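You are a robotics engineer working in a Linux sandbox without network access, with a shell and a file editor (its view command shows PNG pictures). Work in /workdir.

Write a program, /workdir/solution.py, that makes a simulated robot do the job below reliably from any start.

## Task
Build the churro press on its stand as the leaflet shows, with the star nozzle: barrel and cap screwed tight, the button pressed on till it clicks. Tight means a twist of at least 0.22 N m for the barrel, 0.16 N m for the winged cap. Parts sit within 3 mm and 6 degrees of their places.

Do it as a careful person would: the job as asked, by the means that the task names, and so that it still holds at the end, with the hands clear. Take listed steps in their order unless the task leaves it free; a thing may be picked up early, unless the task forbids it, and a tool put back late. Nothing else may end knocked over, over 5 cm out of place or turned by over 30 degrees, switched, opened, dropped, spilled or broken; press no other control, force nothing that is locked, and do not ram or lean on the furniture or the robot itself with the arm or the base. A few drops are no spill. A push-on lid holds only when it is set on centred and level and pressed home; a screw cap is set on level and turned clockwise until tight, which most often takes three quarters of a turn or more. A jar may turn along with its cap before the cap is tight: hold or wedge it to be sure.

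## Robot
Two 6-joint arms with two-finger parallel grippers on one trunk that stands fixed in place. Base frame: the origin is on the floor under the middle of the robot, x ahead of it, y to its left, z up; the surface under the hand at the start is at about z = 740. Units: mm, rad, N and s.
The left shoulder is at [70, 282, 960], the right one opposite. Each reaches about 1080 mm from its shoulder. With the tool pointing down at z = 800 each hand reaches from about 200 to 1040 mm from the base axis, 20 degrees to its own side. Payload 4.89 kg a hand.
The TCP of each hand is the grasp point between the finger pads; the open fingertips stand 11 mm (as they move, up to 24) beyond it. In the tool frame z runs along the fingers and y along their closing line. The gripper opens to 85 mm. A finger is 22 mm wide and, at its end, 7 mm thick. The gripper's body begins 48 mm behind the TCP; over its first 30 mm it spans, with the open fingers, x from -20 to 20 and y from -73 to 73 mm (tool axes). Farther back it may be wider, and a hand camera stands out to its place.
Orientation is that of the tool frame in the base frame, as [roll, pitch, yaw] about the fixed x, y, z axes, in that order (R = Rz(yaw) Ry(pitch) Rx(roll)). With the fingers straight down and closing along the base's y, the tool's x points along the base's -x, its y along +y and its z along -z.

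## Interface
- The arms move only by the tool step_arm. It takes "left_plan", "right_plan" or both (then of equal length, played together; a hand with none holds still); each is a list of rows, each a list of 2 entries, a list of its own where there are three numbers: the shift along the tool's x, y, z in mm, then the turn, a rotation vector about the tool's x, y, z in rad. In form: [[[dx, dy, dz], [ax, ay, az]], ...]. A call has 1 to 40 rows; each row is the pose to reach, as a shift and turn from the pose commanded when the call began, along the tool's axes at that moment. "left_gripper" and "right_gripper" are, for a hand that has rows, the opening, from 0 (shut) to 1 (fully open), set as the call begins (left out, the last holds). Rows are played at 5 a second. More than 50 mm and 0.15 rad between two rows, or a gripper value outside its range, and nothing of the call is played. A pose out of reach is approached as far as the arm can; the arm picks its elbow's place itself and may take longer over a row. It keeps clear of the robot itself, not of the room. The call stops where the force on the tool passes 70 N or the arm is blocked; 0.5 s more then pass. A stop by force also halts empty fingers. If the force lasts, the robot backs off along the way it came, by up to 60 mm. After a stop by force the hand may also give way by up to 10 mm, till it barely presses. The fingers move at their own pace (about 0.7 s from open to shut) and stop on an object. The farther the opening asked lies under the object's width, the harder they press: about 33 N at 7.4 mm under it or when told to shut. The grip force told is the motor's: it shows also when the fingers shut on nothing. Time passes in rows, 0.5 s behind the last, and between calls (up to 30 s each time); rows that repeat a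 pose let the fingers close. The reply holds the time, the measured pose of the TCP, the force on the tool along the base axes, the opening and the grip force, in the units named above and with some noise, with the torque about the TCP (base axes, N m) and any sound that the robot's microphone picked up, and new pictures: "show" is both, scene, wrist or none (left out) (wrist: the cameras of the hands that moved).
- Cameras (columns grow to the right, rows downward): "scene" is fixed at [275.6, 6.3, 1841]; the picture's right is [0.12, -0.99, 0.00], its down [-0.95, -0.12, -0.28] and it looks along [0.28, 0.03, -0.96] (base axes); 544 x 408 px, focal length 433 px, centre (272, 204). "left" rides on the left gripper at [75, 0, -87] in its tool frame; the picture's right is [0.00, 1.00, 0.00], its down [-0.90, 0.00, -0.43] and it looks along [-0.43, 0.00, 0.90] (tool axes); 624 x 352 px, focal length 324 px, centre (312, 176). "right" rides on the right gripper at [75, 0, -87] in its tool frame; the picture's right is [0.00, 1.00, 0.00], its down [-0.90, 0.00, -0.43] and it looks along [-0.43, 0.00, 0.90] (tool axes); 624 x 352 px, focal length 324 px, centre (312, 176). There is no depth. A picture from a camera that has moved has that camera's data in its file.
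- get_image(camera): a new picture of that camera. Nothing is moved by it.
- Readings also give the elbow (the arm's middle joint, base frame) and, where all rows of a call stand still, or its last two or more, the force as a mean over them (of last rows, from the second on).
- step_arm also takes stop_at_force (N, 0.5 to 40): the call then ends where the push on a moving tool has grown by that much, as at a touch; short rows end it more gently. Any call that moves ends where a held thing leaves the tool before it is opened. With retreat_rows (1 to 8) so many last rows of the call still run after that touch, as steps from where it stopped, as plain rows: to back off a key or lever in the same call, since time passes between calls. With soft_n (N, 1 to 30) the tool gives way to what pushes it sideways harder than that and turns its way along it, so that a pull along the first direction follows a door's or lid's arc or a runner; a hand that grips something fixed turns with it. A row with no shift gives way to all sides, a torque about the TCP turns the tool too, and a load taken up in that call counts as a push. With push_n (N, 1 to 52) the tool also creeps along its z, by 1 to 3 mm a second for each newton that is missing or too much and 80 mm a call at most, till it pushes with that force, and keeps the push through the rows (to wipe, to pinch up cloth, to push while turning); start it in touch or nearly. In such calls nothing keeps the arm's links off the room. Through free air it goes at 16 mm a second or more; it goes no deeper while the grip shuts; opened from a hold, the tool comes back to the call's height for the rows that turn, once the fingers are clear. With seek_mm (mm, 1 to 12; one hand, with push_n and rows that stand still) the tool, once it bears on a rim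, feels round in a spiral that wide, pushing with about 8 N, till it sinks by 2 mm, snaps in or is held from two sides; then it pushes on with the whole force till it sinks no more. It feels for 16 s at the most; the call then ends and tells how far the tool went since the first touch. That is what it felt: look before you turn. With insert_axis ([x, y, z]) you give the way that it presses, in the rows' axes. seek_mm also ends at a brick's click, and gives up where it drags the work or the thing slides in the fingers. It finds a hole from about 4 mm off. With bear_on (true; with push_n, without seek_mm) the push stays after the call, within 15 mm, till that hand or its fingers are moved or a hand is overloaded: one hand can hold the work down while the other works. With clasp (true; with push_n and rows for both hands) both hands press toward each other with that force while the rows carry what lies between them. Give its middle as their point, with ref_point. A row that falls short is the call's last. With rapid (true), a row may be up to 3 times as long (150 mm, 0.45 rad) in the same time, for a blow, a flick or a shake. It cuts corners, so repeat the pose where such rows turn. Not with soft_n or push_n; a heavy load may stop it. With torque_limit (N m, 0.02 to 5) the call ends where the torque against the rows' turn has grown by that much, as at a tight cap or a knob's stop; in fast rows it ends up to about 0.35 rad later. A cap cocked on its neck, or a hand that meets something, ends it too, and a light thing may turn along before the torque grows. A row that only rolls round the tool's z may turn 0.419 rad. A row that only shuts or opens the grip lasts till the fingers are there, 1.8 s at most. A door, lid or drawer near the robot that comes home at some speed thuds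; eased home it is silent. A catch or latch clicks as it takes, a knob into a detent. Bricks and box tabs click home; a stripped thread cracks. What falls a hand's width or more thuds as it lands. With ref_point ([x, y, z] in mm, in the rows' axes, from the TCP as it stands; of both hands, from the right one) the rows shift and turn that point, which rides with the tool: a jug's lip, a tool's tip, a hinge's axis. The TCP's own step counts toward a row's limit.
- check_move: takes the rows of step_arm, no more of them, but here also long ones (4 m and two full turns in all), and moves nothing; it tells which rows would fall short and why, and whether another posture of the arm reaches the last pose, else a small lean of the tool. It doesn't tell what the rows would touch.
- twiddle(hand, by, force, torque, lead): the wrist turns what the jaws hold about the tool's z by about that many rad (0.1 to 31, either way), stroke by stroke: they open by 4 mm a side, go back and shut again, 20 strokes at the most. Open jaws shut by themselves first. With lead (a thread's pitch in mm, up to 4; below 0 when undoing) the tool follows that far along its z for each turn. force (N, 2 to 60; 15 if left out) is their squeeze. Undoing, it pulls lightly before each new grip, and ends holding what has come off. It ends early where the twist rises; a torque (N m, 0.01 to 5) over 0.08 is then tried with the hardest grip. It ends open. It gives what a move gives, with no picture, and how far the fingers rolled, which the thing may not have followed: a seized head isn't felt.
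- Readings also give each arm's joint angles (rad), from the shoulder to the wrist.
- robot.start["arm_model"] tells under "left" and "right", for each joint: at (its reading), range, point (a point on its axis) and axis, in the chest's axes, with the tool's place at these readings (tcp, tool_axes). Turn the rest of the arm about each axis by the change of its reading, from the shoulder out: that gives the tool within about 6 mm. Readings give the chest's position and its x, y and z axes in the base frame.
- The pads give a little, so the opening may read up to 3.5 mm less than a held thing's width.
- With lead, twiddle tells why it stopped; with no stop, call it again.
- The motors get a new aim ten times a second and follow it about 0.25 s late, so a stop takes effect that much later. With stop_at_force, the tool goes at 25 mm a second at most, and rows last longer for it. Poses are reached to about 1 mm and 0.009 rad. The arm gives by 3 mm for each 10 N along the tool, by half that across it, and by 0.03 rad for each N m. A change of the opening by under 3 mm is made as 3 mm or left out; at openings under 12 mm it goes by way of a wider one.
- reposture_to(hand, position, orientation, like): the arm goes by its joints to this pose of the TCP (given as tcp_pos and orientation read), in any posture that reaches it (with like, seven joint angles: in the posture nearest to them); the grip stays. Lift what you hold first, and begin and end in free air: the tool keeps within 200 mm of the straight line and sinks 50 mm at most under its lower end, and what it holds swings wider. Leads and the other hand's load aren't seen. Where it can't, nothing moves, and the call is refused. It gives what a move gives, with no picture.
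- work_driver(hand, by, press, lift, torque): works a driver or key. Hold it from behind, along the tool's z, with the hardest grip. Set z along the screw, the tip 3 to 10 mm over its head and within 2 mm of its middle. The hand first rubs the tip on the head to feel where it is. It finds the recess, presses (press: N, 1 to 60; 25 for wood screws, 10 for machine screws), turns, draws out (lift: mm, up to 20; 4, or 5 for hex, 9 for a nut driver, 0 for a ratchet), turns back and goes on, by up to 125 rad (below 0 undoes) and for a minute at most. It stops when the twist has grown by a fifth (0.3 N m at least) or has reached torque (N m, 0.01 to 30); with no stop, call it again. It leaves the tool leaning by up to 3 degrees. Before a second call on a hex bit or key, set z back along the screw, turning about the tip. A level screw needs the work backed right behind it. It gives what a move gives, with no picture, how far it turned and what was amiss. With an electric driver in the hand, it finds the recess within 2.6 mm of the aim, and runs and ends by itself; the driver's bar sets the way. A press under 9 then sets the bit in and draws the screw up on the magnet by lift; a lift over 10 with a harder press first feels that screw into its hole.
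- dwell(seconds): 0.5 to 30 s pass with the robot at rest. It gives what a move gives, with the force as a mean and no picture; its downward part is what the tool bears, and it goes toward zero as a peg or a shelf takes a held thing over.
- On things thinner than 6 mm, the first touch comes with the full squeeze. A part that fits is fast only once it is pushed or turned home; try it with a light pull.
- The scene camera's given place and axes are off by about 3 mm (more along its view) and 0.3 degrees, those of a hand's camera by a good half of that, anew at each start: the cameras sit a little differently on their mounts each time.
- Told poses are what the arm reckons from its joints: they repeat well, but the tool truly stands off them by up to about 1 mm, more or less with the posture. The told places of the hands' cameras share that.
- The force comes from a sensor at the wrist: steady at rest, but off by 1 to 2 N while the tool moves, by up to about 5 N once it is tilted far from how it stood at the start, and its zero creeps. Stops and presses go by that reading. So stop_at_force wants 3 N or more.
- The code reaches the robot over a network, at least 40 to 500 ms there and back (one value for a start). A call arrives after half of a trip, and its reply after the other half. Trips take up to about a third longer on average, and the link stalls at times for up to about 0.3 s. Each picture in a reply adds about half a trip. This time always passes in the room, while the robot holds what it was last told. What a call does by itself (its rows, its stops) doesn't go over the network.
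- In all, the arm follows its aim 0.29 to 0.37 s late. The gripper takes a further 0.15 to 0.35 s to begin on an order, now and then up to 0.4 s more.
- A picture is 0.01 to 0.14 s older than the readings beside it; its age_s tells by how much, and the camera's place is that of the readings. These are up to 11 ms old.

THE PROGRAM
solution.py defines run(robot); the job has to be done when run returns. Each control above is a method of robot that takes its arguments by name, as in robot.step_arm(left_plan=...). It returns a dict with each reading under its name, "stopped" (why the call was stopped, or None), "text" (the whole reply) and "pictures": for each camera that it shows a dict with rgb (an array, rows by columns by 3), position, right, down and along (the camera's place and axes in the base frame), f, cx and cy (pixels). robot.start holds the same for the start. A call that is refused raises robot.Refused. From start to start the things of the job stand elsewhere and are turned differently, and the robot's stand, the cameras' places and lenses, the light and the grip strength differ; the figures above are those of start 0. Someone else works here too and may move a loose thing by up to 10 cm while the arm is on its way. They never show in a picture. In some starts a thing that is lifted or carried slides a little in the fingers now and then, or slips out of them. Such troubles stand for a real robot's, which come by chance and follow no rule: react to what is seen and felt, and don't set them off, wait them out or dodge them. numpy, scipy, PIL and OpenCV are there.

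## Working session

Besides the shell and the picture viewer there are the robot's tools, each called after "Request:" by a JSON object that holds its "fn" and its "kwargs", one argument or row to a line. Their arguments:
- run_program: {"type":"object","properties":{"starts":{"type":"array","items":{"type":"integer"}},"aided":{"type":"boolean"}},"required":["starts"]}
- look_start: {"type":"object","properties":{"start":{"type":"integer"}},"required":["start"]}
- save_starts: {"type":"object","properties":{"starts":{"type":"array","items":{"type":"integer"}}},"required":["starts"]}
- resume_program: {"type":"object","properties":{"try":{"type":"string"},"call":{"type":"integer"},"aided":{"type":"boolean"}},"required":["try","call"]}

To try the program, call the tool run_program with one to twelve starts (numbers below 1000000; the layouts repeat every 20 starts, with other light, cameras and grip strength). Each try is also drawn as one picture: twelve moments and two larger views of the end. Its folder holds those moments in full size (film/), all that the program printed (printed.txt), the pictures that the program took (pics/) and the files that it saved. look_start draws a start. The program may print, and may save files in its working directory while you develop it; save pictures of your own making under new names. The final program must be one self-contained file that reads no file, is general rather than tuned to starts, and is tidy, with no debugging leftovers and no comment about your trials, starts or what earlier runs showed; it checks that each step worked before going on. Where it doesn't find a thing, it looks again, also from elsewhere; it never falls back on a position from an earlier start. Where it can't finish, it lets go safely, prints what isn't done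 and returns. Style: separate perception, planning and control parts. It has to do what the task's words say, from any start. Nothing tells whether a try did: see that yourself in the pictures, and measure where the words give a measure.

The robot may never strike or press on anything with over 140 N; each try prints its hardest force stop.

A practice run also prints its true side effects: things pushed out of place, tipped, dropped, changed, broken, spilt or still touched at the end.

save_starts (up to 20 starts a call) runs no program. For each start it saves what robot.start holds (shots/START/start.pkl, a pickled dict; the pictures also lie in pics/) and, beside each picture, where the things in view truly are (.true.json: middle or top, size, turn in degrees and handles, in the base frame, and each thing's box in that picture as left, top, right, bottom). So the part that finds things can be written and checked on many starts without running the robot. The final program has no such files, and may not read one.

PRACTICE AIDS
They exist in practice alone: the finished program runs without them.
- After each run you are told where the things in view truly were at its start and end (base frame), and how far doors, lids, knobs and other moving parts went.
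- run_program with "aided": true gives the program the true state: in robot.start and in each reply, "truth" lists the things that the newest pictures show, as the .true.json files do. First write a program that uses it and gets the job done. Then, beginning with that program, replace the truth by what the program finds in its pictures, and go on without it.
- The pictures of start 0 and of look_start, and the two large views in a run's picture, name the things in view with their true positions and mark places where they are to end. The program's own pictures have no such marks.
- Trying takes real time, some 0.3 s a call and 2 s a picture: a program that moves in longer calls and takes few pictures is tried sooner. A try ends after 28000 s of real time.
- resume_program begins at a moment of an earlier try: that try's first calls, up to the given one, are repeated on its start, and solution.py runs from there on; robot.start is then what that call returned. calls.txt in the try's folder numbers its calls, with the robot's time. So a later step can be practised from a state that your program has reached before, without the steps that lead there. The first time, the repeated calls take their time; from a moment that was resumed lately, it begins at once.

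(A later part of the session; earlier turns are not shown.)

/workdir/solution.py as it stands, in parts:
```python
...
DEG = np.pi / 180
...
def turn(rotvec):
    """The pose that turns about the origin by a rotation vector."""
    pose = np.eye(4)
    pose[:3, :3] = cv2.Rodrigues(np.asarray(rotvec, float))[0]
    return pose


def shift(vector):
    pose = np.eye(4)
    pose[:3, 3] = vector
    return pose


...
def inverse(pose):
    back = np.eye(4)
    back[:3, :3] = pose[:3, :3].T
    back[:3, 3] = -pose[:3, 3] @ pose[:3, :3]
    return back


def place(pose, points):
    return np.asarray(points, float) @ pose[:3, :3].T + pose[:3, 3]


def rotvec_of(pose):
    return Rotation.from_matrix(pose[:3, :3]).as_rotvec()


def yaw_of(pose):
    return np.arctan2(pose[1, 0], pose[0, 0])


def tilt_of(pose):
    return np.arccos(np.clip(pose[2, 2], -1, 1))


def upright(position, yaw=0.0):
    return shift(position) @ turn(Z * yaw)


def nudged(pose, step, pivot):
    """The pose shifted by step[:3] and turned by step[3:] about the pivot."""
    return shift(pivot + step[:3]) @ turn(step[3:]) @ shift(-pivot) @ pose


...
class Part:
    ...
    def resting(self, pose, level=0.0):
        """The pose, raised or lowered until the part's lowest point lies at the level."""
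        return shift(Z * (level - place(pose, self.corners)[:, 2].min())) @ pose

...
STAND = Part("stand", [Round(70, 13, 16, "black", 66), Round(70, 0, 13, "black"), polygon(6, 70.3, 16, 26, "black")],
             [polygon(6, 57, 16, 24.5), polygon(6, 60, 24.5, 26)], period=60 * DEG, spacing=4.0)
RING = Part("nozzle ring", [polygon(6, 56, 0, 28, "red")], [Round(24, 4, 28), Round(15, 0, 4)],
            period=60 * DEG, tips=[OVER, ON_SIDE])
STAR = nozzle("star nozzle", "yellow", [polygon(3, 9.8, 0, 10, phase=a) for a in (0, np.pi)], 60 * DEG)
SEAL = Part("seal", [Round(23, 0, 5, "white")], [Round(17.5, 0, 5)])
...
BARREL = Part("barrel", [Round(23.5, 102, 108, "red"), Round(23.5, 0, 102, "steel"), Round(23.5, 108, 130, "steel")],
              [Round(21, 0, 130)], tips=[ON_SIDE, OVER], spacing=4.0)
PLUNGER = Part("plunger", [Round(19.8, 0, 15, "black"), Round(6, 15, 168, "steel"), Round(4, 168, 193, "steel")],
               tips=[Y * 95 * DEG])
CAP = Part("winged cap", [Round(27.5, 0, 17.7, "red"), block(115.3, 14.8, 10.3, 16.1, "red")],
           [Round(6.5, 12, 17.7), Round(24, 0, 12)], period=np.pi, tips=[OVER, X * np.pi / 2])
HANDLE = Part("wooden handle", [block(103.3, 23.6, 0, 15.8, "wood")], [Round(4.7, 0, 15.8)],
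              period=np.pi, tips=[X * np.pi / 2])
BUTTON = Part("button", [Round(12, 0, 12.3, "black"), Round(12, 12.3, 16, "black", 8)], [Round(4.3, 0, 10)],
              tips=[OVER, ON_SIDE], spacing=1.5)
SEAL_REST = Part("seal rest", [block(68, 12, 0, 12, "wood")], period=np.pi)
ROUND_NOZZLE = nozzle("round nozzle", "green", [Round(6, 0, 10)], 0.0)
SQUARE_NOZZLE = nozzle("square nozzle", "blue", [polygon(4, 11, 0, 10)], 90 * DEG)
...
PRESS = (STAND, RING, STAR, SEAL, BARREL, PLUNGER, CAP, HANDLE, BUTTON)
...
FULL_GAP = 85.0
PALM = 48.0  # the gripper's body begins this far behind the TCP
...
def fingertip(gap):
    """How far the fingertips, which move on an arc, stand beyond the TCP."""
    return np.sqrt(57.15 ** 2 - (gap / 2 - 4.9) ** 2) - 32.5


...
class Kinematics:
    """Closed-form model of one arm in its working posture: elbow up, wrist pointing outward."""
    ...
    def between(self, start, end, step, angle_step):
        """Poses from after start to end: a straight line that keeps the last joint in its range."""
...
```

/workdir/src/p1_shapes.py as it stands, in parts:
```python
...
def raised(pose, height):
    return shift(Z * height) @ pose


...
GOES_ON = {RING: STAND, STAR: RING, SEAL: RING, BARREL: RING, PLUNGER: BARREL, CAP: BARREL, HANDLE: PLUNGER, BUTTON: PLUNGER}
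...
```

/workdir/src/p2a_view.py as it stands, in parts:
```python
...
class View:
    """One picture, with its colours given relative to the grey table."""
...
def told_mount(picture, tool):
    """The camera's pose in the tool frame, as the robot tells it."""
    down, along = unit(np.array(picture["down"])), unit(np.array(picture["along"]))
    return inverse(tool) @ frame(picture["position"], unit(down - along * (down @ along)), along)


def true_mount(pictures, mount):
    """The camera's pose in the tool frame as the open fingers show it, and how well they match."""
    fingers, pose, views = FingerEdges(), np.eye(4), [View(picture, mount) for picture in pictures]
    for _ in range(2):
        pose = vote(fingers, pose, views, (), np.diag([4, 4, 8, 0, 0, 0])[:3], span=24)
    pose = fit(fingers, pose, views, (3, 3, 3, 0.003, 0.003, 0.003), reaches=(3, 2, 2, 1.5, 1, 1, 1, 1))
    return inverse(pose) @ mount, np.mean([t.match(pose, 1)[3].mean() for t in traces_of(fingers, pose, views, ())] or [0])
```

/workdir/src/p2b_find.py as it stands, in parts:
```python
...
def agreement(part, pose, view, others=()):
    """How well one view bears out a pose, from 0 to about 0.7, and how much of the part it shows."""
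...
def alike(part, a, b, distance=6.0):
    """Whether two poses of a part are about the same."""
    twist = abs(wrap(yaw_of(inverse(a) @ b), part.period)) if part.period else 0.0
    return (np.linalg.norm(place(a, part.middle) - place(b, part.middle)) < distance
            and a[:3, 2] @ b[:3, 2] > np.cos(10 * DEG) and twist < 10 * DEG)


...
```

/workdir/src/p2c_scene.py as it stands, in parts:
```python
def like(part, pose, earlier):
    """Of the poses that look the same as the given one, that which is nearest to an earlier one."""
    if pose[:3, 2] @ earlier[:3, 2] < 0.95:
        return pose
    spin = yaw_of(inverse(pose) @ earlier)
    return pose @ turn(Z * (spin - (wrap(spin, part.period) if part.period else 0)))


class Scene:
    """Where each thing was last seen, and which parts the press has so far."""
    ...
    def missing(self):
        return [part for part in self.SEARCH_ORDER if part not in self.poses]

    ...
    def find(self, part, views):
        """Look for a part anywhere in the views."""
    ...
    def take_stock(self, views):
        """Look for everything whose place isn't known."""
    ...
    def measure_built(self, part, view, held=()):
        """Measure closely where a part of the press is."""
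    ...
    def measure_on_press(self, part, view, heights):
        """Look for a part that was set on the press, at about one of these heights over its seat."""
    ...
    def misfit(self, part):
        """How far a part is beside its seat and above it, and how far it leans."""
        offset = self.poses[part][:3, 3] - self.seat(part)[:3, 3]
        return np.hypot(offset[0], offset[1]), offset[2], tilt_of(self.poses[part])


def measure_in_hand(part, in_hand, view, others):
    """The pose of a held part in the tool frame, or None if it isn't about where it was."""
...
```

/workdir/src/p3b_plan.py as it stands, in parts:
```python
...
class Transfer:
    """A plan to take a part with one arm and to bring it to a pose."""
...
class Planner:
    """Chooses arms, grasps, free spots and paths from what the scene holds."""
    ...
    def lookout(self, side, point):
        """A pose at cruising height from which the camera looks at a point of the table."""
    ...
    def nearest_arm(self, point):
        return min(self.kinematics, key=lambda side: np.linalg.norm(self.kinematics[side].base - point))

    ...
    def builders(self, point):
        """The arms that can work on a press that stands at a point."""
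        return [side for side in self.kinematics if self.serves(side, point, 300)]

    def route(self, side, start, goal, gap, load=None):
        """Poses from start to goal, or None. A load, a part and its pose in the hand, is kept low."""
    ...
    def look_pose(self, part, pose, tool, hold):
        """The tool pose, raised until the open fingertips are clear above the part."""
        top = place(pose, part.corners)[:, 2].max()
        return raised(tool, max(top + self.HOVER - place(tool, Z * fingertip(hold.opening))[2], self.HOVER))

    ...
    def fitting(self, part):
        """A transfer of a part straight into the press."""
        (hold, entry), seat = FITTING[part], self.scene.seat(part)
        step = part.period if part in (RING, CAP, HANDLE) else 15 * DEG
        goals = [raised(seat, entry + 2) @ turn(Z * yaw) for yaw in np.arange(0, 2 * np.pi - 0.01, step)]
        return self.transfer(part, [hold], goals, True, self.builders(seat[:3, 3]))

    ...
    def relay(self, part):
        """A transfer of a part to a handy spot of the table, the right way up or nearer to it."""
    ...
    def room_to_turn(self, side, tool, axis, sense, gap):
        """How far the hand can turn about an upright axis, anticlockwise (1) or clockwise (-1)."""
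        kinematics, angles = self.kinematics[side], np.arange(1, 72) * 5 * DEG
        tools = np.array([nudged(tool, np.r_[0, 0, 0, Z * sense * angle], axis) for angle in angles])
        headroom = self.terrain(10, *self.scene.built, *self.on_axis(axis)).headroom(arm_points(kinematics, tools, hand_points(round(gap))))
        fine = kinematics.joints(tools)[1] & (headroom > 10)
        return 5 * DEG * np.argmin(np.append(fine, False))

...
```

```bash
cd /workdir && cat > src/p4_control.py <<'EOF'


# ======================================================================================
# Control: one arm with its gripper and camera
# ======================================================================================

class Mishap(Exception):
    """A step went otherwise than planned."""


class Arm:
    """Moves one hand through poses of the base frame, and keeps its latest readings."""
    ROWS = 20
    SLOP = np.repeat([0.6, 0.005], 3)  # by how much a pose is reached otherwise than commanded

    def __init__(self, robot, side):
        self.robot, self.side = robot, side
        self.kinematics = Kinematics(robot.start["arm_model"][side], np.array(robot.start["chest position"]))
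        self.read(robot.start)
        self.aim = self.pose
        self.pictures = [robot.start["pictures"][side]]
        self.mount = told_mount(self.pictures[0], self.pose)
        self.held_width = None
        self.heard = ""

    def read(self, reply):
        self.reply, self.gap = reply, reply[f"{self.side}_finger_gap"]
        self.pose = shift(reply[f"{self.side}_tcp_pos"])
        self.pose[:3, :3] = Rotation.from_euler("xyz", reply[f"{self.side}_orientation"]).as_matrix()
        self.twisting = reply[f"{self.side}_wrist_torque"][2]

    def play(self, poses, gap=None, **options):
        """Play poses as rows. Returns why they were cut short, or None."""
        if gap is not None:
            options[f"{self.side}_gripper"] = gap / FULL_GAP
        for first in range(0, len(poses), self.ROWS):
            batch = np.array(poses[first:first + self.ROWS])
            options[f"{self.side}_plan"] = [[row[:3, 3].tolist(), rotvec_of(row).tolist()] for row in inverse(self.aim) @ batch]
            try:
                self.read(self.robot.step_arm(**options))
            except self.robot.Refused as refusal:
                raise Mishap(f"a move was refused: {refusal}") from None
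            lag = np.r_[batch[-1, :3, 3] - self.pose[:3, 3], rotvec_of(batch[-1] @ inverse(self.pose))]
            self.aim = nudged(self.pose, np.clip(lag, -self.SLOP, self.SLOP), self.pose[:3, 3])
            stop = self.reply["stopped"]
            self.heard += self.reply["text"].partition("heard")[2]
            if self.held_width and ("left the tool" in (stop or "") or self.gap < self.held_width / 2):
                self.held_width = None
                raise Mishap("it slipped out of the fingers")
            if stop:
                return stop
        return None

    def rows(self, goals, step):
        poses = [self.aim]
        for goal in goals:
            poses += self.kinematics.between(poses[-1], goal, step, 0.14)
        return poses[1:]

    def move(self, *goals, step=30.0, gap=None):
        """Go straight from goal to goal through free air."""
        stop = self.play(self.rows(goals, step), gap)
        if stop or np.linalg.norm(self.pose[:3, 3] - goals[-1][:3, 3]) > 8:
            raise Mishap(f"the arm didn't get where it was sent: {stop or 'it fell short'}")

    def touch(self, goal, force=4.0, step=2.0):
        """Go slowly towards a goal. Returns whether something was met on the way."""
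        return self.play(self.rows([goal], step), stop_at_force=force) is not None

    def push(self, force, seek=None):
        """Push straight down; with seek, feel round that far for an opening first."""
        options = {"seek_mm": seek, "insert_axis": (-self.aim[2, :3]).tolist()} if seek else {}
        self.play([self.aim] * 8, push_n=force, **options)

    def screw(self, axis, angle, step, **options):
        """Turn clockwise about an upright axis. Returns how far the hand turned."""
        start, count = self.pose, int(np.ceil(abs(angle) / step))
        twist = self.kinematics.twist(start)
        self.play([nudged(self.aim, np.r_[0, 0, 0, -Z * angle * (k + 1) / count], axis) for k in range(count)], **options)
        return twist - self.kinematics.twist(self.pose)

    def shut(self, width):
        """Close on something of about this width."""
        self.play([self.aim] * 6, gap=0.0)
        if not width - 4.5 < self.gap < width + 2.5:
            raise Mishap(f"the fingers closed to {self.gap:.0f} mm instead of {width:.0f}")
        self.held_width = width

    def open(self, gap):
        self.held_width = None
        self.play([self.aim] * 4, gap=gap)

    def wait(self, seconds):
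        self.read(self.robot.dwell(seconds=seconds))

    def picture(self):
        self.play([self.aim], show="wrist")
        return self.reply["pictures"][self.side]

    def look(self):
        picture = self.picture()
        return View(picture, self.mount, self.pose, self.gap)

    def calibrate(self):
        """Measure the camera's true place on the open fingers. Returns whether they were made out."""
        self.pictures.append(self.picture())
        mount, match = true_mount(self.pictures, self.mount)
        if match > 0.45:
            self.mount = mount
        return match > 0.45
EOF
cat > src/p5_job.py <<'EOF'


# ======================================================================================
# The job
# ======================================================================================

LEAD = 3.0  # of both threads, in mm a turn
TWIST = {BARREL: 0.36, CAP: 0.27}  # safely over the 0.22 and 0.16 N m that count as tight
CLICK_FORCE = 20.0


class Job:
    """Takes the parts one by one, and sees that each is home before it goes on."""
    STEPS = 24  # the most that is spent on one part
    # Where the left hand looks from, as x, y and heading in degrees; the right one mirrors it.
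    PARKING = (330, 400, 0)
    STATIONS = [(350, 200, 0), (560, 200, 0), (770, 200, 0)]
    MORE_STATIONS = [(700, 430, -90), (430, 450, -90), (520, 200, -150), (450, 200, 90), (700, 200, 90)]

    def __init__(self, robot):
        self.arms = {side: Arm(robot, side) for side in ("left", "right")}
        self.scene = Scene()
        self.planner = Planner(self.scene, {side: arm.kinematics for side, arm in self.arms.items()})
        self.arm = self.arms["right"]  # the one at work; the other is parked
        self.plan = self.in_hand = None  # while a part is held
        self.fastened = set()

    # ---- getting about

    def go(self, goal, gap=FULL_GAP):
        """Bring the empty hand to a pose, over everything."""
        path = self.planner.route(self.arm.side, self.arm.aim, goal, FULL_GAP)
        if path is None:
            raise Mishap("no way was found for the hand")
        self.arm.move(*path, step=45, gap=gap)

    def carry(self, part, goal):
        path = self.planner.route(self.arm.side, self.arm.aim, goal, self.arm.gap, (part, self.in_hand))
        if path is None:
            raise Mishap("no way was found to carry it")
        self.arm.move(*path)

    def go_to_station(self, x, y, heading):
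        sign = 1 if self.arm.side == "left" else -1
        self.go(self.planner.station(self.arm.side, x, sign * y, sign * heading * DEG))

    def use(self, side):
        if side != self.arm.side:
            self.go_to_station(*self.PARKING)
            self.arm = self.arms[side]

    # ---- looking

    def survey(self):
        """Calibrate both cameras and find everything on the table."""
        views = []
        for side in self.arms:
            self.use(side)
            for station in (self.STATIONS[0], *self.MORE_STATIONS):
                self.go_to_station(*station)
                if self.arm.calibrate():
                    break
            for station in self.STATIONS:
                self.go_to_station(*station)
                views.append(self.arm.look())
        self.scene.take_stock(views)
        self.search(*self.scene.missing())

    def search(self, *parts):
        """Look from all round the table until these things are found."""
        sides = sorted(self.arms, key=lambda side: side != self.arm.side)
        for stations, side in product((self.STATIONS, self.MORE_STATIONS), sides):
            for station in stations:
                if all(part in self.scene.poses for part in parts):
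                    return
                self.use(side)
                self.go_to_station(*station)
                self.scene.take_stock([self.arm.look()])

    def locate(self, part, near=None):
        """Look where a part should be and, if it isn't there, everywhere."""
        if near is None and part in self.scene.poses:
            near = place(self.scene.poses[part], part.middle)
        if near is not None:
            self.go(self.planner.lookout(self.arm.side, near))
            if self.scene.find(part, [self.arm.look()]):
                return
        self.scene.poses.pop(part, None)
        self.search(part)
        if part not in self.scene.poses:
            raise Failure(f"the {part.name} is nowhere to be seen")

    # ---- taking and putting down

    def take(self, part, choose):
        """Pick a part up, for the transfer that `choose` plans from where it lies."""
        self.use((choose() or Transfer(self.planner.nearest_arm(self.scene.poses[part][:3, 3]), *[None] * 4)).side)
        self.locate(part)
        for _ in range(4):
            plan, expected = choose(), self.scene.poses[part]
            if plan is None:
                raise Mishap("no way was found to take it")
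            self.use(plan.side)
            self.go(self.planner.look_pose(part, expected, expected @ plan.grasp, plan.hold))
            if not self.scene.find(part, [self.arm.look()]):
                self.locate(part)
            elif alike(part, expected, self.scene.poses[part]):
                return self.grasp(part, plan)
        raise Mishap("it doesn't lie still")

    def grasp(self, part, plan):
        arm, pose = self.arm, self.scene.poses[part]
        tool = pose @ plan.grasp
        arm.move(self.planner.look_pose(part, pose, tool, plan.hold), gap=plan.hold.opening)
        if arm.touch(tool, force=6, step=5) and arm.pose[2, 3] > tool[2, 3] + 2:
            raise Mishap("the fingers met something on their way down")
        arm.move(tool)
        arm.shut(plan.hold.width)
        self.plan, self.in_hand = plan, inverse(arm.pose) @ pose
        self.in_hand[1, 3] = inverse(plan.grasp)[1, 3]
        arm.move(raised(arm.aim, 12 if part is not STAND else 5), step=10)
        self.check_hand(part)

    def check_hand(self, part):
        """Measure how the part lies in the fingers, and return the view."""
        view = self.arm.look()
        in_hand = measure_in_hand(part, self.in_hand, view, self.scene.things(part))
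        if in_hand is None:
            raise Mishap("it doesn't lie in the fingers as it should")
        self.in_hand = in_hand
        return view

    def tool_for(self, pose):
        return pose @ inverse(self.in_hand)

    def release(self, part):
        """Open the fingers and draw the hand straight up off the part."""
        arm, hold, pose = self.arm, self.plan.hold, self.arm.pose @ self.in_hand
        self.scene.poses[part], self.plan = pose, None
        arm.open(hold.opening)
        arm.move(self.planner.look_pose(part, pose, arm.aim, hold), step=15)

    def put_down(self, part):
        goal = self.plan.goal
        self.carry(part, self.tool_for(raised(goal, 8)))
        self.check_hand(part)
        self.arm.move(self.tool_for(raised(goal, 5)))
        self.arm.touch(self.tool_for(part.resting(goal, self.scene.table - 4)), force=4 if part is not STAND else 15)
        self.release(part)

    # ---- fitting

    def line_up(self, part):
        """Hold the part right over its seat, both being measured from close by. Returns that pose."""
        scene, arm, base = self.scene, self.arm, GOES_ON[part]

        def over_seat(height):
            seat = scene.seat(part)
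            return like(part if part in (RING, CAP, HANDLE) else SEAL, raised(seat, scene.top() + height - seat[2, 3]), self.plan.goal)

        self.carry(part, self.planner.beside(self.tool_for(over_seat(Planner.HOVER))))
        view = self.check_hand(part)
        held = [(part, view.tool @ self.in_hand)]
        scene.poses.pop(part, None)
        if not all(scene.measure_built(p, view, held) for p in {CAP: (BARREL, PLUNGER)}.get(part, (base,))):
            self.find_press(part)
            raise Mishap("the press wasn't where it had been")
        arm.move(self.tool_for(over_seat(Planner.HOVER)), self.tool_for(over_seat(6)), step=15)
        self.check_hand(part)
        arm.move(self.tool_for(over_seat(4)))
        return over_seat(4)

    def find_press(self, part):
        self.carry(part, self.planner.lookout(self.arm.side, self.scene.poses[STAND][:3, 3]))
        self.scene.find(STAND, [self.arm.look()])

    def height(self, part):
        """Of the held part over its seat."""
        return (self.arm.pose @ self.in_hand)[2, 3] - self.scene.seat(part)[2, 3]

    def set_in(self, part):
        """Lower the held part into the press, fasten it if it needs that, and let go."""
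        arm, pose = self.arm, self.line_up(part)
        entry, seat = FITTING[part][1], self.scene.seat(part)
        if part in (STAR, SEAL):
            entry = self.scene.top() - place(pose @ inverse(self.in_hand), Z * fingertip(arm.gap))[2] + pose[2, 3] - seat[2, 3]
        for _ in range(3):
            arm.touch(raised(arm.aim, entry - 5 - self.height(part)))
            if self.height(part) < entry + 2.5:
                break
            arm.push(8, seek=3)
        else:
            raise Mishap("it doesn't go in")
        if part in TWIST:
            self.screw_tight(part)
        if part is BUTTON:
            self.click()
        self.release(part)
        self.inspect(part)

    def screw_tight(self, part):
        arm, axis, hold = self.arm, self.scene.seat(part)[:3, 3], self.plan.hold
        left, zero = FITTING[part][1] / LEAD * 2 * np.pi, arm.twisting
        while arm.twisting - zero < TWIST[part]:
            if left < -2 * np.pi:
                raise Mishap("its thread doesn't take")
            room = self.planner.room_to_turn(arm.side, arm.aim, axis, -1, arm.gap)
            if room < 10 * DEG:
                self.regrip(part, axis)
                continue
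            angle, step = (left - 0.5, 0.14) if left > 0.6 else (0.3, 0.015)
            limit = max(0.05, min(0.15, TWIST[part] - arm.twisting + zero))
            left -= arm.screw(axis, min(angle, room), step, push_n=4, torque_limit=limit)
        self.fastened.add(part)

    def regrip(self, part, axis):
        """Let go, turn the hand back as far as there is room, and take hold again."""
        arm, hold, pose = self.arm, self.plan.hold, self.arm.pose @ self.in_hand
        arm.open(hold.opening)
        arm.move(raised(arm.aim, 14 if part is CAP else 1))
        room = self.planner.room_to_turn(arm.side, arm.aim, axis, 1, arm.gap)
        back = (room + 0.01) // (hold.step * DEG) * hold.step * DEG
        if not back:
            raise Mishap("there is no room to turn it")
        arm.screw(axis, -back, 0.14)
        z = max((pose @ self.plan.grasp)[2, 3], self.scene.top() - PALM + 4)
        tool = upright([*axis[:2], z], yaw_of(arm.aim) + np.pi) @ turn(Y * np.pi)
        arm.move(tool, step=8)
        arm.shut(hold.width)
        self.in_hand = inverse(arm.pose) @ upright([*axis[:2], pose[2, 3]], yaw_of(pose))

    def click(self):
        self.arm.heard = ""
        self.arm.push(CLICK_FORCE)
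        if "snap" in self.arm.heard or "click" in self.arm.heard:
            self.fastened.add(BUTTON)

    def inspect(self, part):
        """See how a part sits that was let go of on the press."""
        self.arm.move(self.arm.aim, gap=FULL_GAP)
        if not self.scene.measure_on_press(part, self.arm.look(), (0, FITTING[part][1] / 2)):
            self.locate(part)

    def is_home(self, part):
        beside, above, lean = self.scene.misfit(part)
        return beside < 2.5 and abs(above) < 2.5 and lean < 5 * DEG and (part in self.fastened or part not in (*TWIST, BUTTON))

    # ---- the whole

    def work(self, part, done, choose):
        """Take and place a part, and recover from mishaps, until it is as it should be."""
        for _ in range(self.STEPS):
            try:
                if self.plan:
                    (self.set_in if self.plan.into_press else self.put_down)(part)
                elif part not in self.scene.poses:
                    self.locate(part)
                elif done():
                    return
                else:
                    self.take(part, choose)
            except Mishap as mishap:
                print(f"{part.name}: {mishap}; trying again")
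                self.recover(part)
        raise Failure(f"the {part.name} couldn't be put in place")

    def recover(self, part):
        if self.plan and not self.arm.held_width:
            spot, self.plan = place(self.arm.pose @ self.in_hand, part.middle), None
            self.scene.poses.pop(part, None)
            self.arm.wait(2)
            self.locate(part, spot)

    def build(self):
        scene, planner = self.scene, self.planner
        self.survey()
        self.work(STAND, lambda: planner.builders(scene.poses[STAND][:3, 3]), planner.stand_move)
        for part in PRESS[1:]:
            self.work(part, lambda: self.is_home(part), lambda: planner.fitting(part) or planner.relay(part))
            scene.built.append(part)
        self.go_to_station(*self.PARKING)


class Failure(Exception):
    """The job can't be finished."""


def run(robot):
    job = Job(robot)
    job.build()
EOF
cat > dev/log.py <<'EOF'


# ---- dev logging
import time as _time, pickle as _pickle, traceback as _tb
np.set_printoptions(precision=1, suppress=True, linewidth=200)
NAMES = {'churro press stand': STAND, 'nozzle ring': RING, 'star nozzle': STAR, 'white seal': SEAL, 'barrel': BARREL, 'plunger': PLUNGER,
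         'winged cap': CAP, 'wooden handle': HANDLE, 'black button': BUTTON, 'seal rest': SEAL_REST, 'round nozzle': ROUND_NOZZLE, 'square nozzle': SQUARE_NOZZLE}
G = dict(n=0, pics=0, truth={}, job=None, t=0, shots=[], moved={})
def _say(*a): print(f"[{G['n']} p{G['pics']} t{G['t']:.0f}]", *a)
def _err(part, pose):
    t = G['truth'].get(part)
    if not t: return ''
    return f"err{place(pose, part.middle) - t['centre']} tilt{np.degrees(tilt_of(pose)):.0f}/{t['tilt']}"
class _Robot:
    def __init__(s, r): s.r = r; s.start = r.start; s.Refused = r.Refused
    def __getattr__(s, k):
        f = getattr(s.r, k)
        def call(**kw):
            o = f(**kw); G['n'] += 1; G['t'] = o.get('t', G['t'])
            if o.get('pictures'):
                G['pics'] += 1
                job = G['job']
                for t in o.get('truth') or []:
                    p = NAMES.get(t['name'])
                    if not p: continue
                    old = G['truth'].get(p)
                    if old and p is not G.get('part') and np.linalg.norm(np.subtract(old['centre'], t['centre'])) > 4: _say('  OTHER MOVED', p.name, old['centre'], t['centre'])
                    G['truth'][p] = t
            x = o['text'].partition('heard')[2].split('\n')[0]
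            st = (o['stopped'] or '').split(';')[0]
            if x or (st and 'as was asked' not in st and 'amount asked' not in st) or 'seek_mm' in kw:
                _say('  !', st, x, ' | '.join(l for l in o['text'].split('\n') if not l.startswith(('t:', 'left', 'right', 'chest')))[:200] if 'seek_mm' in kw else '')
            return o
        return call
def _wrap(cls, name, after):
    f = getattr(cls, name) if isinstance(cls, type) else globals()[name]
    def g(*a, **k):
        t0 = _time.process_time(); r = f(*a, **k); G['dt'] = _time.process_time() - t0
        after(r, *a, **k); return r
    if isinstance(cls, type): setattr(cls, name, g)
    else: globals()[name] = g
def _keep(kind, part, views, **kw):
    G['shots'].append(dict(kind=kind, part=part.name, n=G['n'], pics=[v.number for v in views], truth=G['truth'].get(part), **kw))
_look = Arm.look
def _look2(s):
    v = _look(s); v.number = G['pics']
    G.setdefault('views', {})[v.number] = dict(pic={**s.reply['pictures'][s.side], 'rgb': cv2.imencode('.png', s.reply['pictures'][s.side]['rgb'])[1]}, mount=s.mount, tool=s.pose, gap=s.gap,
        things={p.name: q for p, q in G['job'].scene.poses.items()}, built=[p.name for p in G['job'].scene.built], truth=s.reply.get('truth'), table=G['job'].scene.table,
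        part=G['part'].name if G.get('part') else None, in_hand=G['job'].in_hand if G['job'].plan else None)
    return v
Arm.look = _look2
def _sc(s, part, view, held=()): return agreement(part, s.poses[part], view, [*s.things(part), *held])[0] if part in s.poses else -1
_wrap(Scene, 'find', lambda r, s, part, views: len(views) == 1 and _say(' find', part.name, r, f"{_sc(s, part, views[0]):.2f}", _err(part, s.poses[part]) if r else '', f"{G['dt']:.1f}s"))
_wrap(Scene, 'take_stock', lambda r, s, views: _say('stock missing', [p.name for p in s.missing()], 'rest' if SEAL_REST in s.poses else 'NOREST', f"{G['dt']:.1f}s",
      [(p.name, _err(p, q)) for p, q in s.poses.items() if p in G['truth'] and np.linalg.norm(place(q, p.middle) - G['truth'][p]['centre']) > 6],
      'standyaw', round(np.degrees(yaw_of(s.poses[STAND]))) if STAND in s.poses else None, G['truth'].get(STAND, {}).get('yaw')))
_wrap(Scene, 'measure_built', lambda r, s, part, view, held=(): _say(' base', part.name, r, f"{_sc(s, part, view, held):.2f}", _err(part, s.poses[part])))
_wrap(Scene, 'measure_on_press', lambda r, s, part, view, h: _say(' seated', part.name, r, f"{_sc(s, part, view):.2f}", np.array(s.misfit(part)) * [1, 1, 57.3] if r else '', _err(part, s.poses[part]) if r else ''))
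def _ih(r, part, in_hand, view, others):
    if r is None: return _say(' hand NONE')
    d = r @ inverse(in_hand)
    _say(' hand', f"{agreement(part, view.tool @ r, view, others)[0]:.2f}", 'd', r[:3, 3] - in_hand[:3, 3], np.degrees(rotvec_of(d)), _err(part, view.tool @ r))
_wrap(None, 'measure_in_hand', _ih)
_wrap(Planner, 'transfer', lambda r, s, part, *a, **k: _say(' plan', r and (r.side, r.into_press, 'lean%.0f' % np.degrees(np.arccos(-(s.scene.poses[part] @ r.grasp)[2, 2].clip(-1, 1))), r.goal[:3, 3]), f"{G['dt']:.1f}s"))
_wrap(Arm, 'shut', lambda r, s, w: _say(' shut', s.gap, s.reply[s.side + '_grasp_force']))
_wrap(Arm, 'touch', lambda r, s, goal, **k: G['job'].plan and _say(' touch', r, 'h%.1f' % G['job'].height(G['part']) if G['job'].plan.into_press else 'z%.1f' % (s.pose @ G['job'].in_hand)[2, 3], np.array(s.reply[s.side + '_wrist_force'])))
_wrap(Arm, 'screw', lambda r, s, axis, angle, step, **k: k and _say(' screw %.2f/%.2f' % (r, angle), 'M', s.twisting, 'h%.1f' % G['job'].height(G['part']), np.array(s.reply[s.side + '_wrist_force']), 'STOP' if s.reply['stopped'] else ''))
_wrap(Arm, 'push', lambda r, s, *a, **k: G['job'].plan and _say(' push', a, k, 'h%.1f' % G['job'].height(G['part'])))
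_wrap(Arm, 'calibrate', lambda r, s: r or _say('CALIBRATION FAILED', s.side))
_work = Job.work
def _work2(s, part, *a): G['part'] = part; _say('==', part.name); return _work(s, part, *a)
Job.work = _work2
_init = Job.__init__
def _init2(s, robot): G['job'] = s; _init(s, robot)
Job.__init__ = _init2
_run = run
def run(robot):
    try: _run(_Robot(robot))
    except Exception: _tb.print_exc(file=__import__('sys').stdout)
    _pickle.dump(G.get('views'), open('views.pkl', 'wb'))
    _say('END', 'built', len(G['job'].scene.built), 'cpu %.0f' % _time.process_time())
EOF
cat > mk.sh <<'EOF'
#!/bin/bash
# mk.sh [final]: assemble solution.py
cd /workdir
if [ "$1" = final ]; then cat src/p*.py > solution.py; else cat src/p*.py dev/log.py $1 > solution.py; fi
python3 -c "import ast;ast.parse(open('solution.py').read())" && wc -l solution.py
EOF
chmod +x mk.sh && ./mk.sh
```

```text
1610 solution.py
```

Request:
{"fn": "run_program", "kwargs": {
  "starts": [0],
  "aided": true
}}

```text
start 0: the program ran to its end; ended at 1383 s after 722 calls; force stops 0; side effects: churro barrel is still touched; picture: runs/019_start0/film.png
truly, at the start (base frame, mm): churro press stand middle [457.0, 86.0, 753.0], turned -74.0 degrees; nozzle ring middle [615.0, 151.0, 754.0], turned 43.0 degrees; star nozzle middle [799.0, 263.0, 745.0], turned -174.0 degrees; white seal middle [594.0, 417.0, 754.0], turned -84.0 degrees; plunger middle [781.0, -221.0, 837.0], turned -64.0 degrees; wooden handle middle [694.0, 170.0, 748.0], turned 80.0 degrees; barrel middle [814.0, -47.0, 764.0], turned -142.0 degrees; winged cap middle [607.0, -256.0, 749.0], turned -64.0 degrees; black button middle [653.0, 61.0, 748.0], turned 1.0 degrees; seal rest middle [594.0, 417.0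, 746.0], turned -84.0 degrees; round nozzle middle [670.0, 310.0, 745.0], turned -90.0 degrees; square nozzle middle [750.0, 355.0, 745.0], turned -90.0 degrees
truly, at the end (base frame, mm): churro press stand middle [457.0, 86.0, 753.0], turned -74.0 degrees; nozzle ring middle [375.0, 155.0, 921.0], turned -17.0 degrees; plunger middle [781.0, -221.0, 837.0], turned -64.0 degrees; wooden handle middle [694.0, 170.0, 748.0], turned 80.0 degrees; barrel middle [374.0, 155.0, 990.0], turned -122.0 degrees; winged cap middle [607.0, -256.0, 749.0], turned -64.0 degrees; black button middle [653.0, 61.0, 748.0], turned 1.0 degrees; round nozzle middle [670.0, 310.0, 745.0], turned -90.0 degrees; seal rest middle [595.0, 416.0, 746.0], turned -84.0 degrees
alse 0.05  0.1s
barrel: the press wasn't where it had been; trying again
[716 p173 t1369]   OTHER MOVED nozzle ring [375.0, 156.0, 921.0] [500.0, 77.0, 803.0]
[716 p173 t1369]   OTHER MOVED star nozzle [375.0, 156.0, 916.0] [500.0, 77.0, 798.0]
[716 p173 t1369]   OTHER MOVED seal [374.0, 157.0, 923.0] [500.0, 78.0, 805.0]
[716 p173 t1369]  hand 0.51 d [-0.1 -0.  -0. ] [ 0. -0.  0.] err[-0.  -0.9 -1.6] tilt0/1
[716 p173 t1369]  base nozzle ring False 0.02 err[-43.7   9.7 -31.8] tilt0/1
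[718 p174 t1373]   OTHER MOVED nozzle ring [500.0, 77.0, 803.0] [375.0, 155.0, 920.0]
[718 p174 t1373]   OTHER MOVED star nozzle [500.0, 77.0, 798.0] [375.0, 156.0, 915.0]
[718 p174 t1373]   OTHER MOVED seal [500.0, 78.0, 805.0] [374.0, 157.0, 923.0]
[718 p174 t1373]  find stand False 0.07  0.1s
barrel: the press wasn't where it had been; trying again
[720 p175 t1378]   OTHER MOVED nozzle ring [375.0, 155.0, 920.0] [500.0, 78.0, 803.0]
[720 p175 t1378]   OTHER MOVED star nozzle [375.0, 156.0, 915.0] [500.0, 78.0, 798.0]
[720 p175 t1378]   OTHER MOVED seal [374.0, 157.0, 923.0] [500.0, 79.0, 806.0]
[720 p175 t1378]  hand 0.50 d [-0.2 -0.  -0. ] [ 0.  -0.1 -0. ] err[ 0.1 -0.3 -1.2] tilt0/1
[720 p175 t1378]  base nozzle ring False 0.02 err[-43.7   8.7 -31.8] tilt0/1
[722 p176 t1383]   OTHER MOVED nozzle ring [500.0, 78.0, 803.0] [375.0, 155.0, 921.0]
[722 p176 t1383]   OTHER MOVED star nozzle [500.0, 78.0, 798.0] [375.0, 155.0, 916.0]
[722 p176 t1383]   OTHER MOVED seal [500.0, 79.0, 806.0] [375.0, 156.0, 923.0]
[722 p176 t1383]  find stand False 0.06  0.1s
barrel: the press wasn't where it had been; trying again
Traceback (most recent call last):
  File "solution.py", line 1607, in run
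    try: _run(_Robot(robot))
         ~~~~^^^^^^^^^^^^^^^
  File "solution.py", line 1529, in run
    job.build()
    ~~~~~~~~~^^
  File "solution.py", line 1518, in build
    self.work(part, lambda: self.is_home(part), lambda: planner.fitting(part) or planner.relay(part))
    ~~~~~~~~~^^^^^^^^^^^^^^^^^^^^^^^^^^^^^^^^^^^^^^^^^^^^^^^^^^^^^^^^^^^^^^^^^^^^^^^^^^^^^^^^^^^^^^^^
  File "solution.py", line 1600, in _work2
    def _work2(s, part, *a): G['part'] = part; _say('==', part.name); return _work(s, part, *a)
                                                                             ~~~~~^^^^^^^^^^^^^
  File "solution.py", line 1504, in work
    raise Failure(f"the {part.name} couldn't be put in place")
<run_path>.Failure: the barrel couldn't be put in place
[722 p176 t1383] END built 4 cpu 98
```

```bash
cd /workdir && head -75 runs/019_start0/printed.txt | cut -c1-190
```

```text
[19 p8 t42] stock missing ['plunger'] rest 11.1s [('seal', 'err[  3.9   3.4 -10.9] tilt0/0'), ('seal rest', 'err[-8.7 -3.4 -0. ] tilt0/0')] standyaw -54 -74.0
[21 p9 t58]  find plunger False -1.00  0.5s
[21 p9 t58] stock missing ['plunger'] rest 0.5s [('seal', 'err[  3.9   3.4 -10.9] tilt0/0'), ('seal rest', 'err[-8.7 -3.4 -0. ] tilt0/0')] standyaw -54 -74.0
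[23 p10 t63]  find plunger True 0.46 err[ 0.3  0.1 -0.7] tilt0/0 0.5s
[23 p10 t63] stock missing [] rest 0.5s [('seal', 'err[  3.9   3.4 -10.9] tilt0/0'), ('seal rest', 'err[-8.7 -3.4 -0. ] tilt0/0')] standyaw -54 -74.0
[23 p10 t63] == stand
[23 p10 t63] == nozzle ring
[23 p10 t63]  plan ('left', True, 'lean0', array([456.6,  85.6, 759.4])) 0.0s
[26 p11 t72]  find nozzle ring True 0.57 err[-0.2 -2.   1.6] tilt0/0 0.2s
[26 p11 t72]  plan ('left', True, 'lean0', array([456.6,  85.6, 759.4])) 0.0s
[28 p12 t78]  find nozzle ring True 0.62 err[ 0.2 -1.1  0.9] tilt0/0 0.2s
[32 p12 t85]  shut 56.0 32.8
[34 p13 t87]  hand 0.65 d [ 0.1 -0.1 -0. ] [ 0.1 -0.1  0.1] err[ 0.9 -0.5  0.9] tilt0/0
[36 p14 t91]  hand 0.64 d [ 0.1 -0.  -0.1] [0.  0.2 0.1] err[-0.1  0.1  0.7] tilt0/0
[36 p14 t91]  base stand False 0.13 err[-0.4 -0.3  1.4] tilt0/0
[38 p15 t97]  find stand False 0.10  0.1s
nozzle ring: the press wasn't where it had been; trying again
[40 p16 t103]  hand 0.64 d [-0. -0.  0.] [ 0. -0. -0.] err[-0.  -1.   0.5] tilt0/0
[40 p16 t103]  base stand False 0.15 err[-0.4 -0.3  1.4] tilt0/0
[42 p17 t109]  find stand False 0.09  0.1s
nozzle ring: the press wasn't where it had been; trying again
[44 p18 t115]  hand 0.65 d [-0.  0.  0.] [-0. -0.  0.] err[-0.4  0.1  0.4] tilt0/0
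[44 p18 t115]  base stand False 0.14 err[-0.4 -0.3  1.4] tilt0/0
[46 p19 t121]  find stand False 0.07  0.1s
nozzle ring: the press wasn't where it had been; trying again
[48 p20 t127]  hand 0.64 d [-0.1 -0.   5.9] [-0.1 -0.5  0. ] err[ 0.4 -1.1  0.6] tilt1/1
[48 p20 t127]  base stand False 0.14 err[-0.4 -0.3  1.4] tilt0/0
[50 p21 t133]  find stand False 0.08  0.1s
nozzle ring: the press wasn't where it had been; trying again
[52 p22 t140]  hand 0.64 d [-0.  0.  0.] [-0.  0.  0.] err[ 0.  -0.1  1.3] tilt0/0
[52 p22 t140]  base stand True 0.21 err[ 0.3 -0.5  0.9] tilt0/0
[54 p23 t142]  hand 0.62 d [ 0.1 -0.  -0. ] [0.  0.1 0. ] err[0.1 0.  0.6] tilt0/0
[56 p23 t145]  touch True h10.1 [-0.2 -0.4  0.3]
[57 p23 t163]   !   the left tool went since the first touch: [3.3, 1.1, -0.2]
[57 p23 t163]  push (8,) {'seek': 3} h9.9
[58 p23 t164]  touch True h9.6 [-0.2  0.4  1.6]
[59 p23 t181]   !   the left tool went since the first touch: [0.2, -3.1, -0.1]
[59 p23 t181]  push (8,) {'seek': 3} h10.1
[60 p23 t182]  touch True h10.0 [0.4 0.2 1.4]
[61 p23 t200]   !   the left tool went since the first touch: [3.2, 0.2, 0.0]
[61 p23 t200]  push (8,) {'seek': 3} h9.8
nozzle ring: it doesn't go in; trying again
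[63 p24 t202]  hand 0.63 d [ 0.1 -0.  -0.1] [ 0.1  0.2 -0. ] err[ 0.1 -0.5  1.3] tilt0/0
[63 p24 t202]  base stand True 0.26 err[ 0.5 -0.4  0.7] tilt0/0
[65 p25 t205]  hand 0.61 d [ 0.1  0.  -0. ] [0.  0.1 0. ] err[-0.2 -0.2  1.5] tilt0/0
[67 p25 t208]  touch True h10.4 [-0.2 -0.3  0.7]
[68 p25 t225]   !   the left tool went since the first touch: [-0.3, -3.2, -0.1]
[68 p25 t225]  push (8,) {'seek': 3} h10.0
[69 p25 t226]  touch True h9.9 [-0.1 -0.7  1.2]
[70 p25 t244]   !   the left tool went since the first touch: [0.6, 3.6, -0.2]
[70 p25 t244]  push (8,) {'seek': 3} h10.0
[71 p25 t245]  touch True h10.0 [-0.1 -0.1  1.5]
[72 p25 t262]   !   the left tool went since the first touch: [3.6, -0.8, 0.0]
[72 p25 t262]  push (8,) {'seek': 3} h9.6
nozzle ring: it doesn't go in; trying again
[74 p26 t265]  hand 0.61 d [-0.  -0.1 -0.2] [ 0.2 -0.   0. ] err[ 0.4 -0.1  1.2] tilt0/0
[74 p26 t265]  base stand True 0.51 err[ 0.4 -0.6  0.5] tilt0/0
[76 p27 t268]  hand 0.60 d [ 0.1 -0.  -0.1] [0.1 0.1 0. ] err[ 0.5 -0.2  1.2] tilt0/1
[78 p27 t272]  touch True h0.6 [-0.3 -0.3  0.7]
[82 p28 t277]  seated nozzle ring True 0.63 [0.4 0.6 0.3] err[ 0.2 -0.6  1.1] tilt0/0
[82 p28 t277] == star nozzle
[82 p28 t277]  plan ('left', True, 'lean0', array([457.1,  85.4, 781.5])) 0.1s
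[85 p29 t284]  find star nozzle True 0.55 err[ 0.4 -1.3  1.5] tilt0/0 0.0s
[85 p29 t284]  plan ('left', True, 'lean0', array([457.1,  85.4, 781.5])) 0.0s
[87 p30 t290]  find star nozzle False 0.00  0.0s
[89 p31 t295]  find star nozzle True 0.58 err[ 0.9 -1.3  0.2] tilt0/0 0.1s
[89 p31 t295]  plan ('left', True, 'lean0', array([457.1,  85.4, 781.5])) 0.1s
[91 p32 t301]  find star nozzle True 0.55 err[ 0.6 -0.3  0.6] tilt0/0 0.1s
[95 p32 t308]  shut 44.8 32.6
[97 p33 t310]  hand 0.61 d [ 0.1 -0.1 -0.4] [0.1 1.  0.1] err[ 0.3 -0.6  1.3] tilt1/0
[99 p34 t315]  hand 0.60 d [ 0.1  0.  -0. ] [ 0.1  0.3 -0.1] err[ 0.1 -0.7  0.6] tilt1/1
[99 p34 t315]  base nozzle ring True 0.62 err[ 0.4 -0.7  1.1] tilt0/0
[101 p35 t318]  hand 0.63 d [ 0.3 -0.  -0.5] [ 0.1  0.1 -0. ] err[-0.2 -1.   1.6] tilt0/1
[103 p35 t321]  touch True h20.2 [0.  0.2 0.9]
[107 p36 t326]  seated star nozzle True 0.63 [ 0.8 -0.5  0.2] err[ 1.  -1.  -0.1] tilt0/0
```

```bash
cd /workdir && sed -n 76,150p runs/019_start0/printed.txt | cut -c1-170
```

```text
[107 p36 t326] == seal
[107 p36 t326]  plan None 0.0s
[107 p36 t326]  plan None 0.1s
[107 p36 t326]  plan None 0.1s
[110 p37 t334]  find seal True 0.57 err[ 1.1 -1.3  0.3] tilt0/0 0.1s
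[110 p37 t334]  plan ('left', True, 'lean0', array([457.3,  85.2, 785. ])) 0.0s
[112 p38 t339]  find seal True 0.53 err[ 1.1 -0.4  0.5] tilt0/0 0.0s
[116 p38 t347]  shut 8.4 32.9
[118 p39 t349]  hand 0.31 d [-0.6 -0.2 -0.2] [-0.1 -0.1 -0. ] err[ 1.8 -0.  -0.2] tilt0/0
[120 p40 t354]  hand 0.40 d [0.3 0.1 0.3] [-0.1  0.6  0. ] err[ 0.4 -0.4  0.5] tilt1/1
[120 p40 t354]  base nozzle ring True 0.75 err[ 0.4 -0.7  1.2] tilt0/0
[122 p41 t357]  hand 0.48 d [ 0.2  0.1 -0.2] [-0.2  0.6  0. ] err[-0.2 -0.5  0.7] tilt1/1
[124 p41 t360]  touch True h12.5 [-0.1 -0.3  0.8]
[128 p42 t366]  seated seal True 0.67 [ 1.6 -0.7  0.3] err[ 0.4 -1.2 -0.8] tilt0/0
[128 p42 t366] == barrel
[128 p42 t366]  plan None 0.0s
[128 p42 t366]  plan ('left', False, 'lean45', array([773.1, -46.9, 744. ])) 0.3s
[130 p43 t372]  find barrel True 0.33 err[-0.5 -1.1  0.3] tilt90/90 0.3s
[130 p43 t372]  plan None 0.0s
[130 p43 t372]  plan ('left', False, 'lean45', array([773.5, -48.1, 744. ])) 0.4s
[132 p44 t378]  find barrel True 0.45 err[-0.   0.1  0.5] tilt90/90 0.3s
[136 p44 t386]  shut 46.7 32.1
[138 p45 t388]  hand 0.36 d [-1.2 -0.2  1.2] [ 0.  -0.1  0.1] err[1.4 1.2 0.7] tilt90/90
[140 p46 t394]  hand 0.39 d [0.1 0.  0.1] [-0.   0.1 -0. ] err[-0.2 -0.6 -0.6] tilt0/0
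[142 p46 t397]  touch True z739.6 [-1.6 -0.6  1. ]
[144 p46 t401]  plan ('right', True, 'lean0', array([457.3,  85.3, 785. ])) 0.0s
[149 p47 t416]  find barrel True 0.48 err[ 0.3  0.7 -0.6] tilt0/0 0.3s
[149 p47 t416]  plan ('right', True, 'lean0', array([457.3,  85.3, 785. ])) 0.1s
[151 p48 t421]  find barrel True 0.31 err[ 0.4  1.  -1.2] tilt0/0 0.3s
[155 p48 t429]  shut 46.4 32.6
[157 p49 t431]  hand 0.44 d [-0.2  0.2  0.4] [-0.1  0.3  0. ] err[ 0.5  0.6 -1.5] tilt0/0
[159 p50 t437]  hand 0.49 d [-0.1 -0.   0.1] [ 0. -0. -0.] err[ 0.3  0.7 -2.1] tilt0/0
[159 p50 t437]  base nozzle ring True 0.70 err[-0.7  0.7  1.2] tilt0/0
[161 p51 t440]  hand 0.56 d [ 0.6 -0.  -0.1] [ 0.   0.2 -0. ] err[-0.2  0.5 -2.2] tilt0/1
[163 p51 t443]  touch True h5.4 [1.2 0.5 0.9]
[165 p51 t449]  screw 2.97/2.97 M 0.03 h3.9 [-0.4 -1.   3.3] 
[172 p51 t466]  shut 46.7 32.5
[175 p51 t477]  screw 5.76/5.76 M 0.01 h1.1 [0.7 0.2 1.3] 
[182 p51 t494]  shut 46.7 32.5
[185 p51 t505]  screw 5.76/5.76 M 0.02 h-1.6 [-0.1 -0.5  2.5] 
[192 p51 t521]  shut 46.4 32.6
[193 p51 t523]  screw 0.72/0.72 M 0.02 h-2.0 [-0.4  0.   3.1] 
[194 p51 t528]  screw 0.30/0.30 M 0.03 h-2.1 [-0.1  0.2  3.3] 
[195 p51 t534]  screw 0.30/0.30 M 0.1 h-2.3 [ 0.2 -0.2  3.7] 
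[196 p51 t536]  screw 0.07/0.30 M 0.01 h-2.4 [-0.4  0.6  1. ] STOP
[197 p51 t537]  screw 0.01/0.30 M -0.03 h-2.4 [0.1 0.4 0.6] STOP
[198 p51 t538]  screw 0.01/0.30 M -0.03 h-2.4 [-0.3  0.4  1.2] STOP
[199 p51 t540]  screw 0.01/0.30 M -0.03 h-2.4 [-0.3  0.1  1.1] STOP
[200 p51 t541]  screw 0.01/0.30 M -0.02 h-2.4 [0.8 0.8 0.9] STOP
[201 p51 t542]  screw 0.01/0.30 M -0.04 h-2.4 [0.  0.7 0.1] STOP
[202 p51 t543]  screw 0.01/0.30 M -0.02 h-2.5 [0.  0.5 1. ] STOP
[203 p51 t544]  screw 0.01/0.30 M -0.02 h-2.5 [0.5 0.  0.8] STOP
[204 p51 t546]  screw 0.01/0.30 M -0.02 h-2.4 [0.4 0.4 0.7] STOP
[205 p51 t547]  screw 0.00/0.30 M 0.01 h-2.4 [0.2 0.3 0.7] STOP
[206 p51 t548]  screw 0.00/0.30 M 0.0 h-2.4 [0.5 0.1 0.8] STOP
[207 p51 t549]  screw 0.00/0.30 M -0.03 h-2.4 [0.2 0.3 1.2] STOP
[208 p51 t550]  screw 0.00/0.30 M 0.01 h-2.4 [ 0.4 -0.2  0.7] STOP
[209 p51 t551]  screw 0.00/0.30 M 0.01 h-2.4 [ 0.2 -0.4  0.8] STOP
[210 p51 t552]  screw 0.00/0.30 M -0.02 h-2.4 [0.8 0.1 1.1] STOP
[211 p51 t553]  screw 0.00/0.30 M 0.01 h-2.4 [0.6 0.3 0.8] STOP
[212 p51 t554]  screw 0.00/0.30 M -0.01 h-2.4 [0.4 0.6 0.4] STOP
[213 p51 t555]  screw 0.00/0.30 M -0.03 h-2.4 [0.9 0.4 0.5] STOP
[214 p51 t556]  screw 0.00/0.30 M 0.02 h-2.4 [0.4 0.1 0.2] STOP
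[215 p51 t558]  screw 0.00/0.30 M -0.01 h-2.4 [0.8 0.1 0.6] STOP
[216 p51 t559]  screw 0.00/0.30 M -0.01 h-2.4 [0.5 0.5 0.6] STOP
[217 p51 t560]  screw 0.00/0.30 M 0.01 h-2.4 [0.  0.2 0.4] STOP
[218 p51 t561]  screw 0.00/0.30 M 0.01 h-2.4 [0.5 0.  0.3] STOP
[219 p51 t562]  screw 0.00/0.30 M 0.0 h-2.4 [0.7 0.7 0.6] STOP
[220 p51 t563]  screw 0.00/0.30 M 0.0 h-2.4 [0.2 0.7 0.7] STOP
[221 p51 t564]  screw 0.00/0.30 M 0.01 h-2.4 [0.3 0.6 0.7] STOP
[222 p51 t565]  screw 0.00/0.30 M 0.0 h-2.4 [0.2 0.8 0.4] STOP
[223 p51 t566]  screw 0.00/0.30 M -0.01 h-2.4 [-0.5  0.8  0.8] STOP
[224 p51 t568]  screw 0.00/0.30 M -0.01 h-2.4 [-0.3  0.   0.6] STOP
[225 p51 t569]  screw 0.00/0.30 M 0.01 h-2.4 [-0.1  0.2  0.8] STOP
[226 p51 t570]  screw 0.00/0.30 M 0.0 h-2.4 [ 0.1 -0.1  0.7] STOP
```

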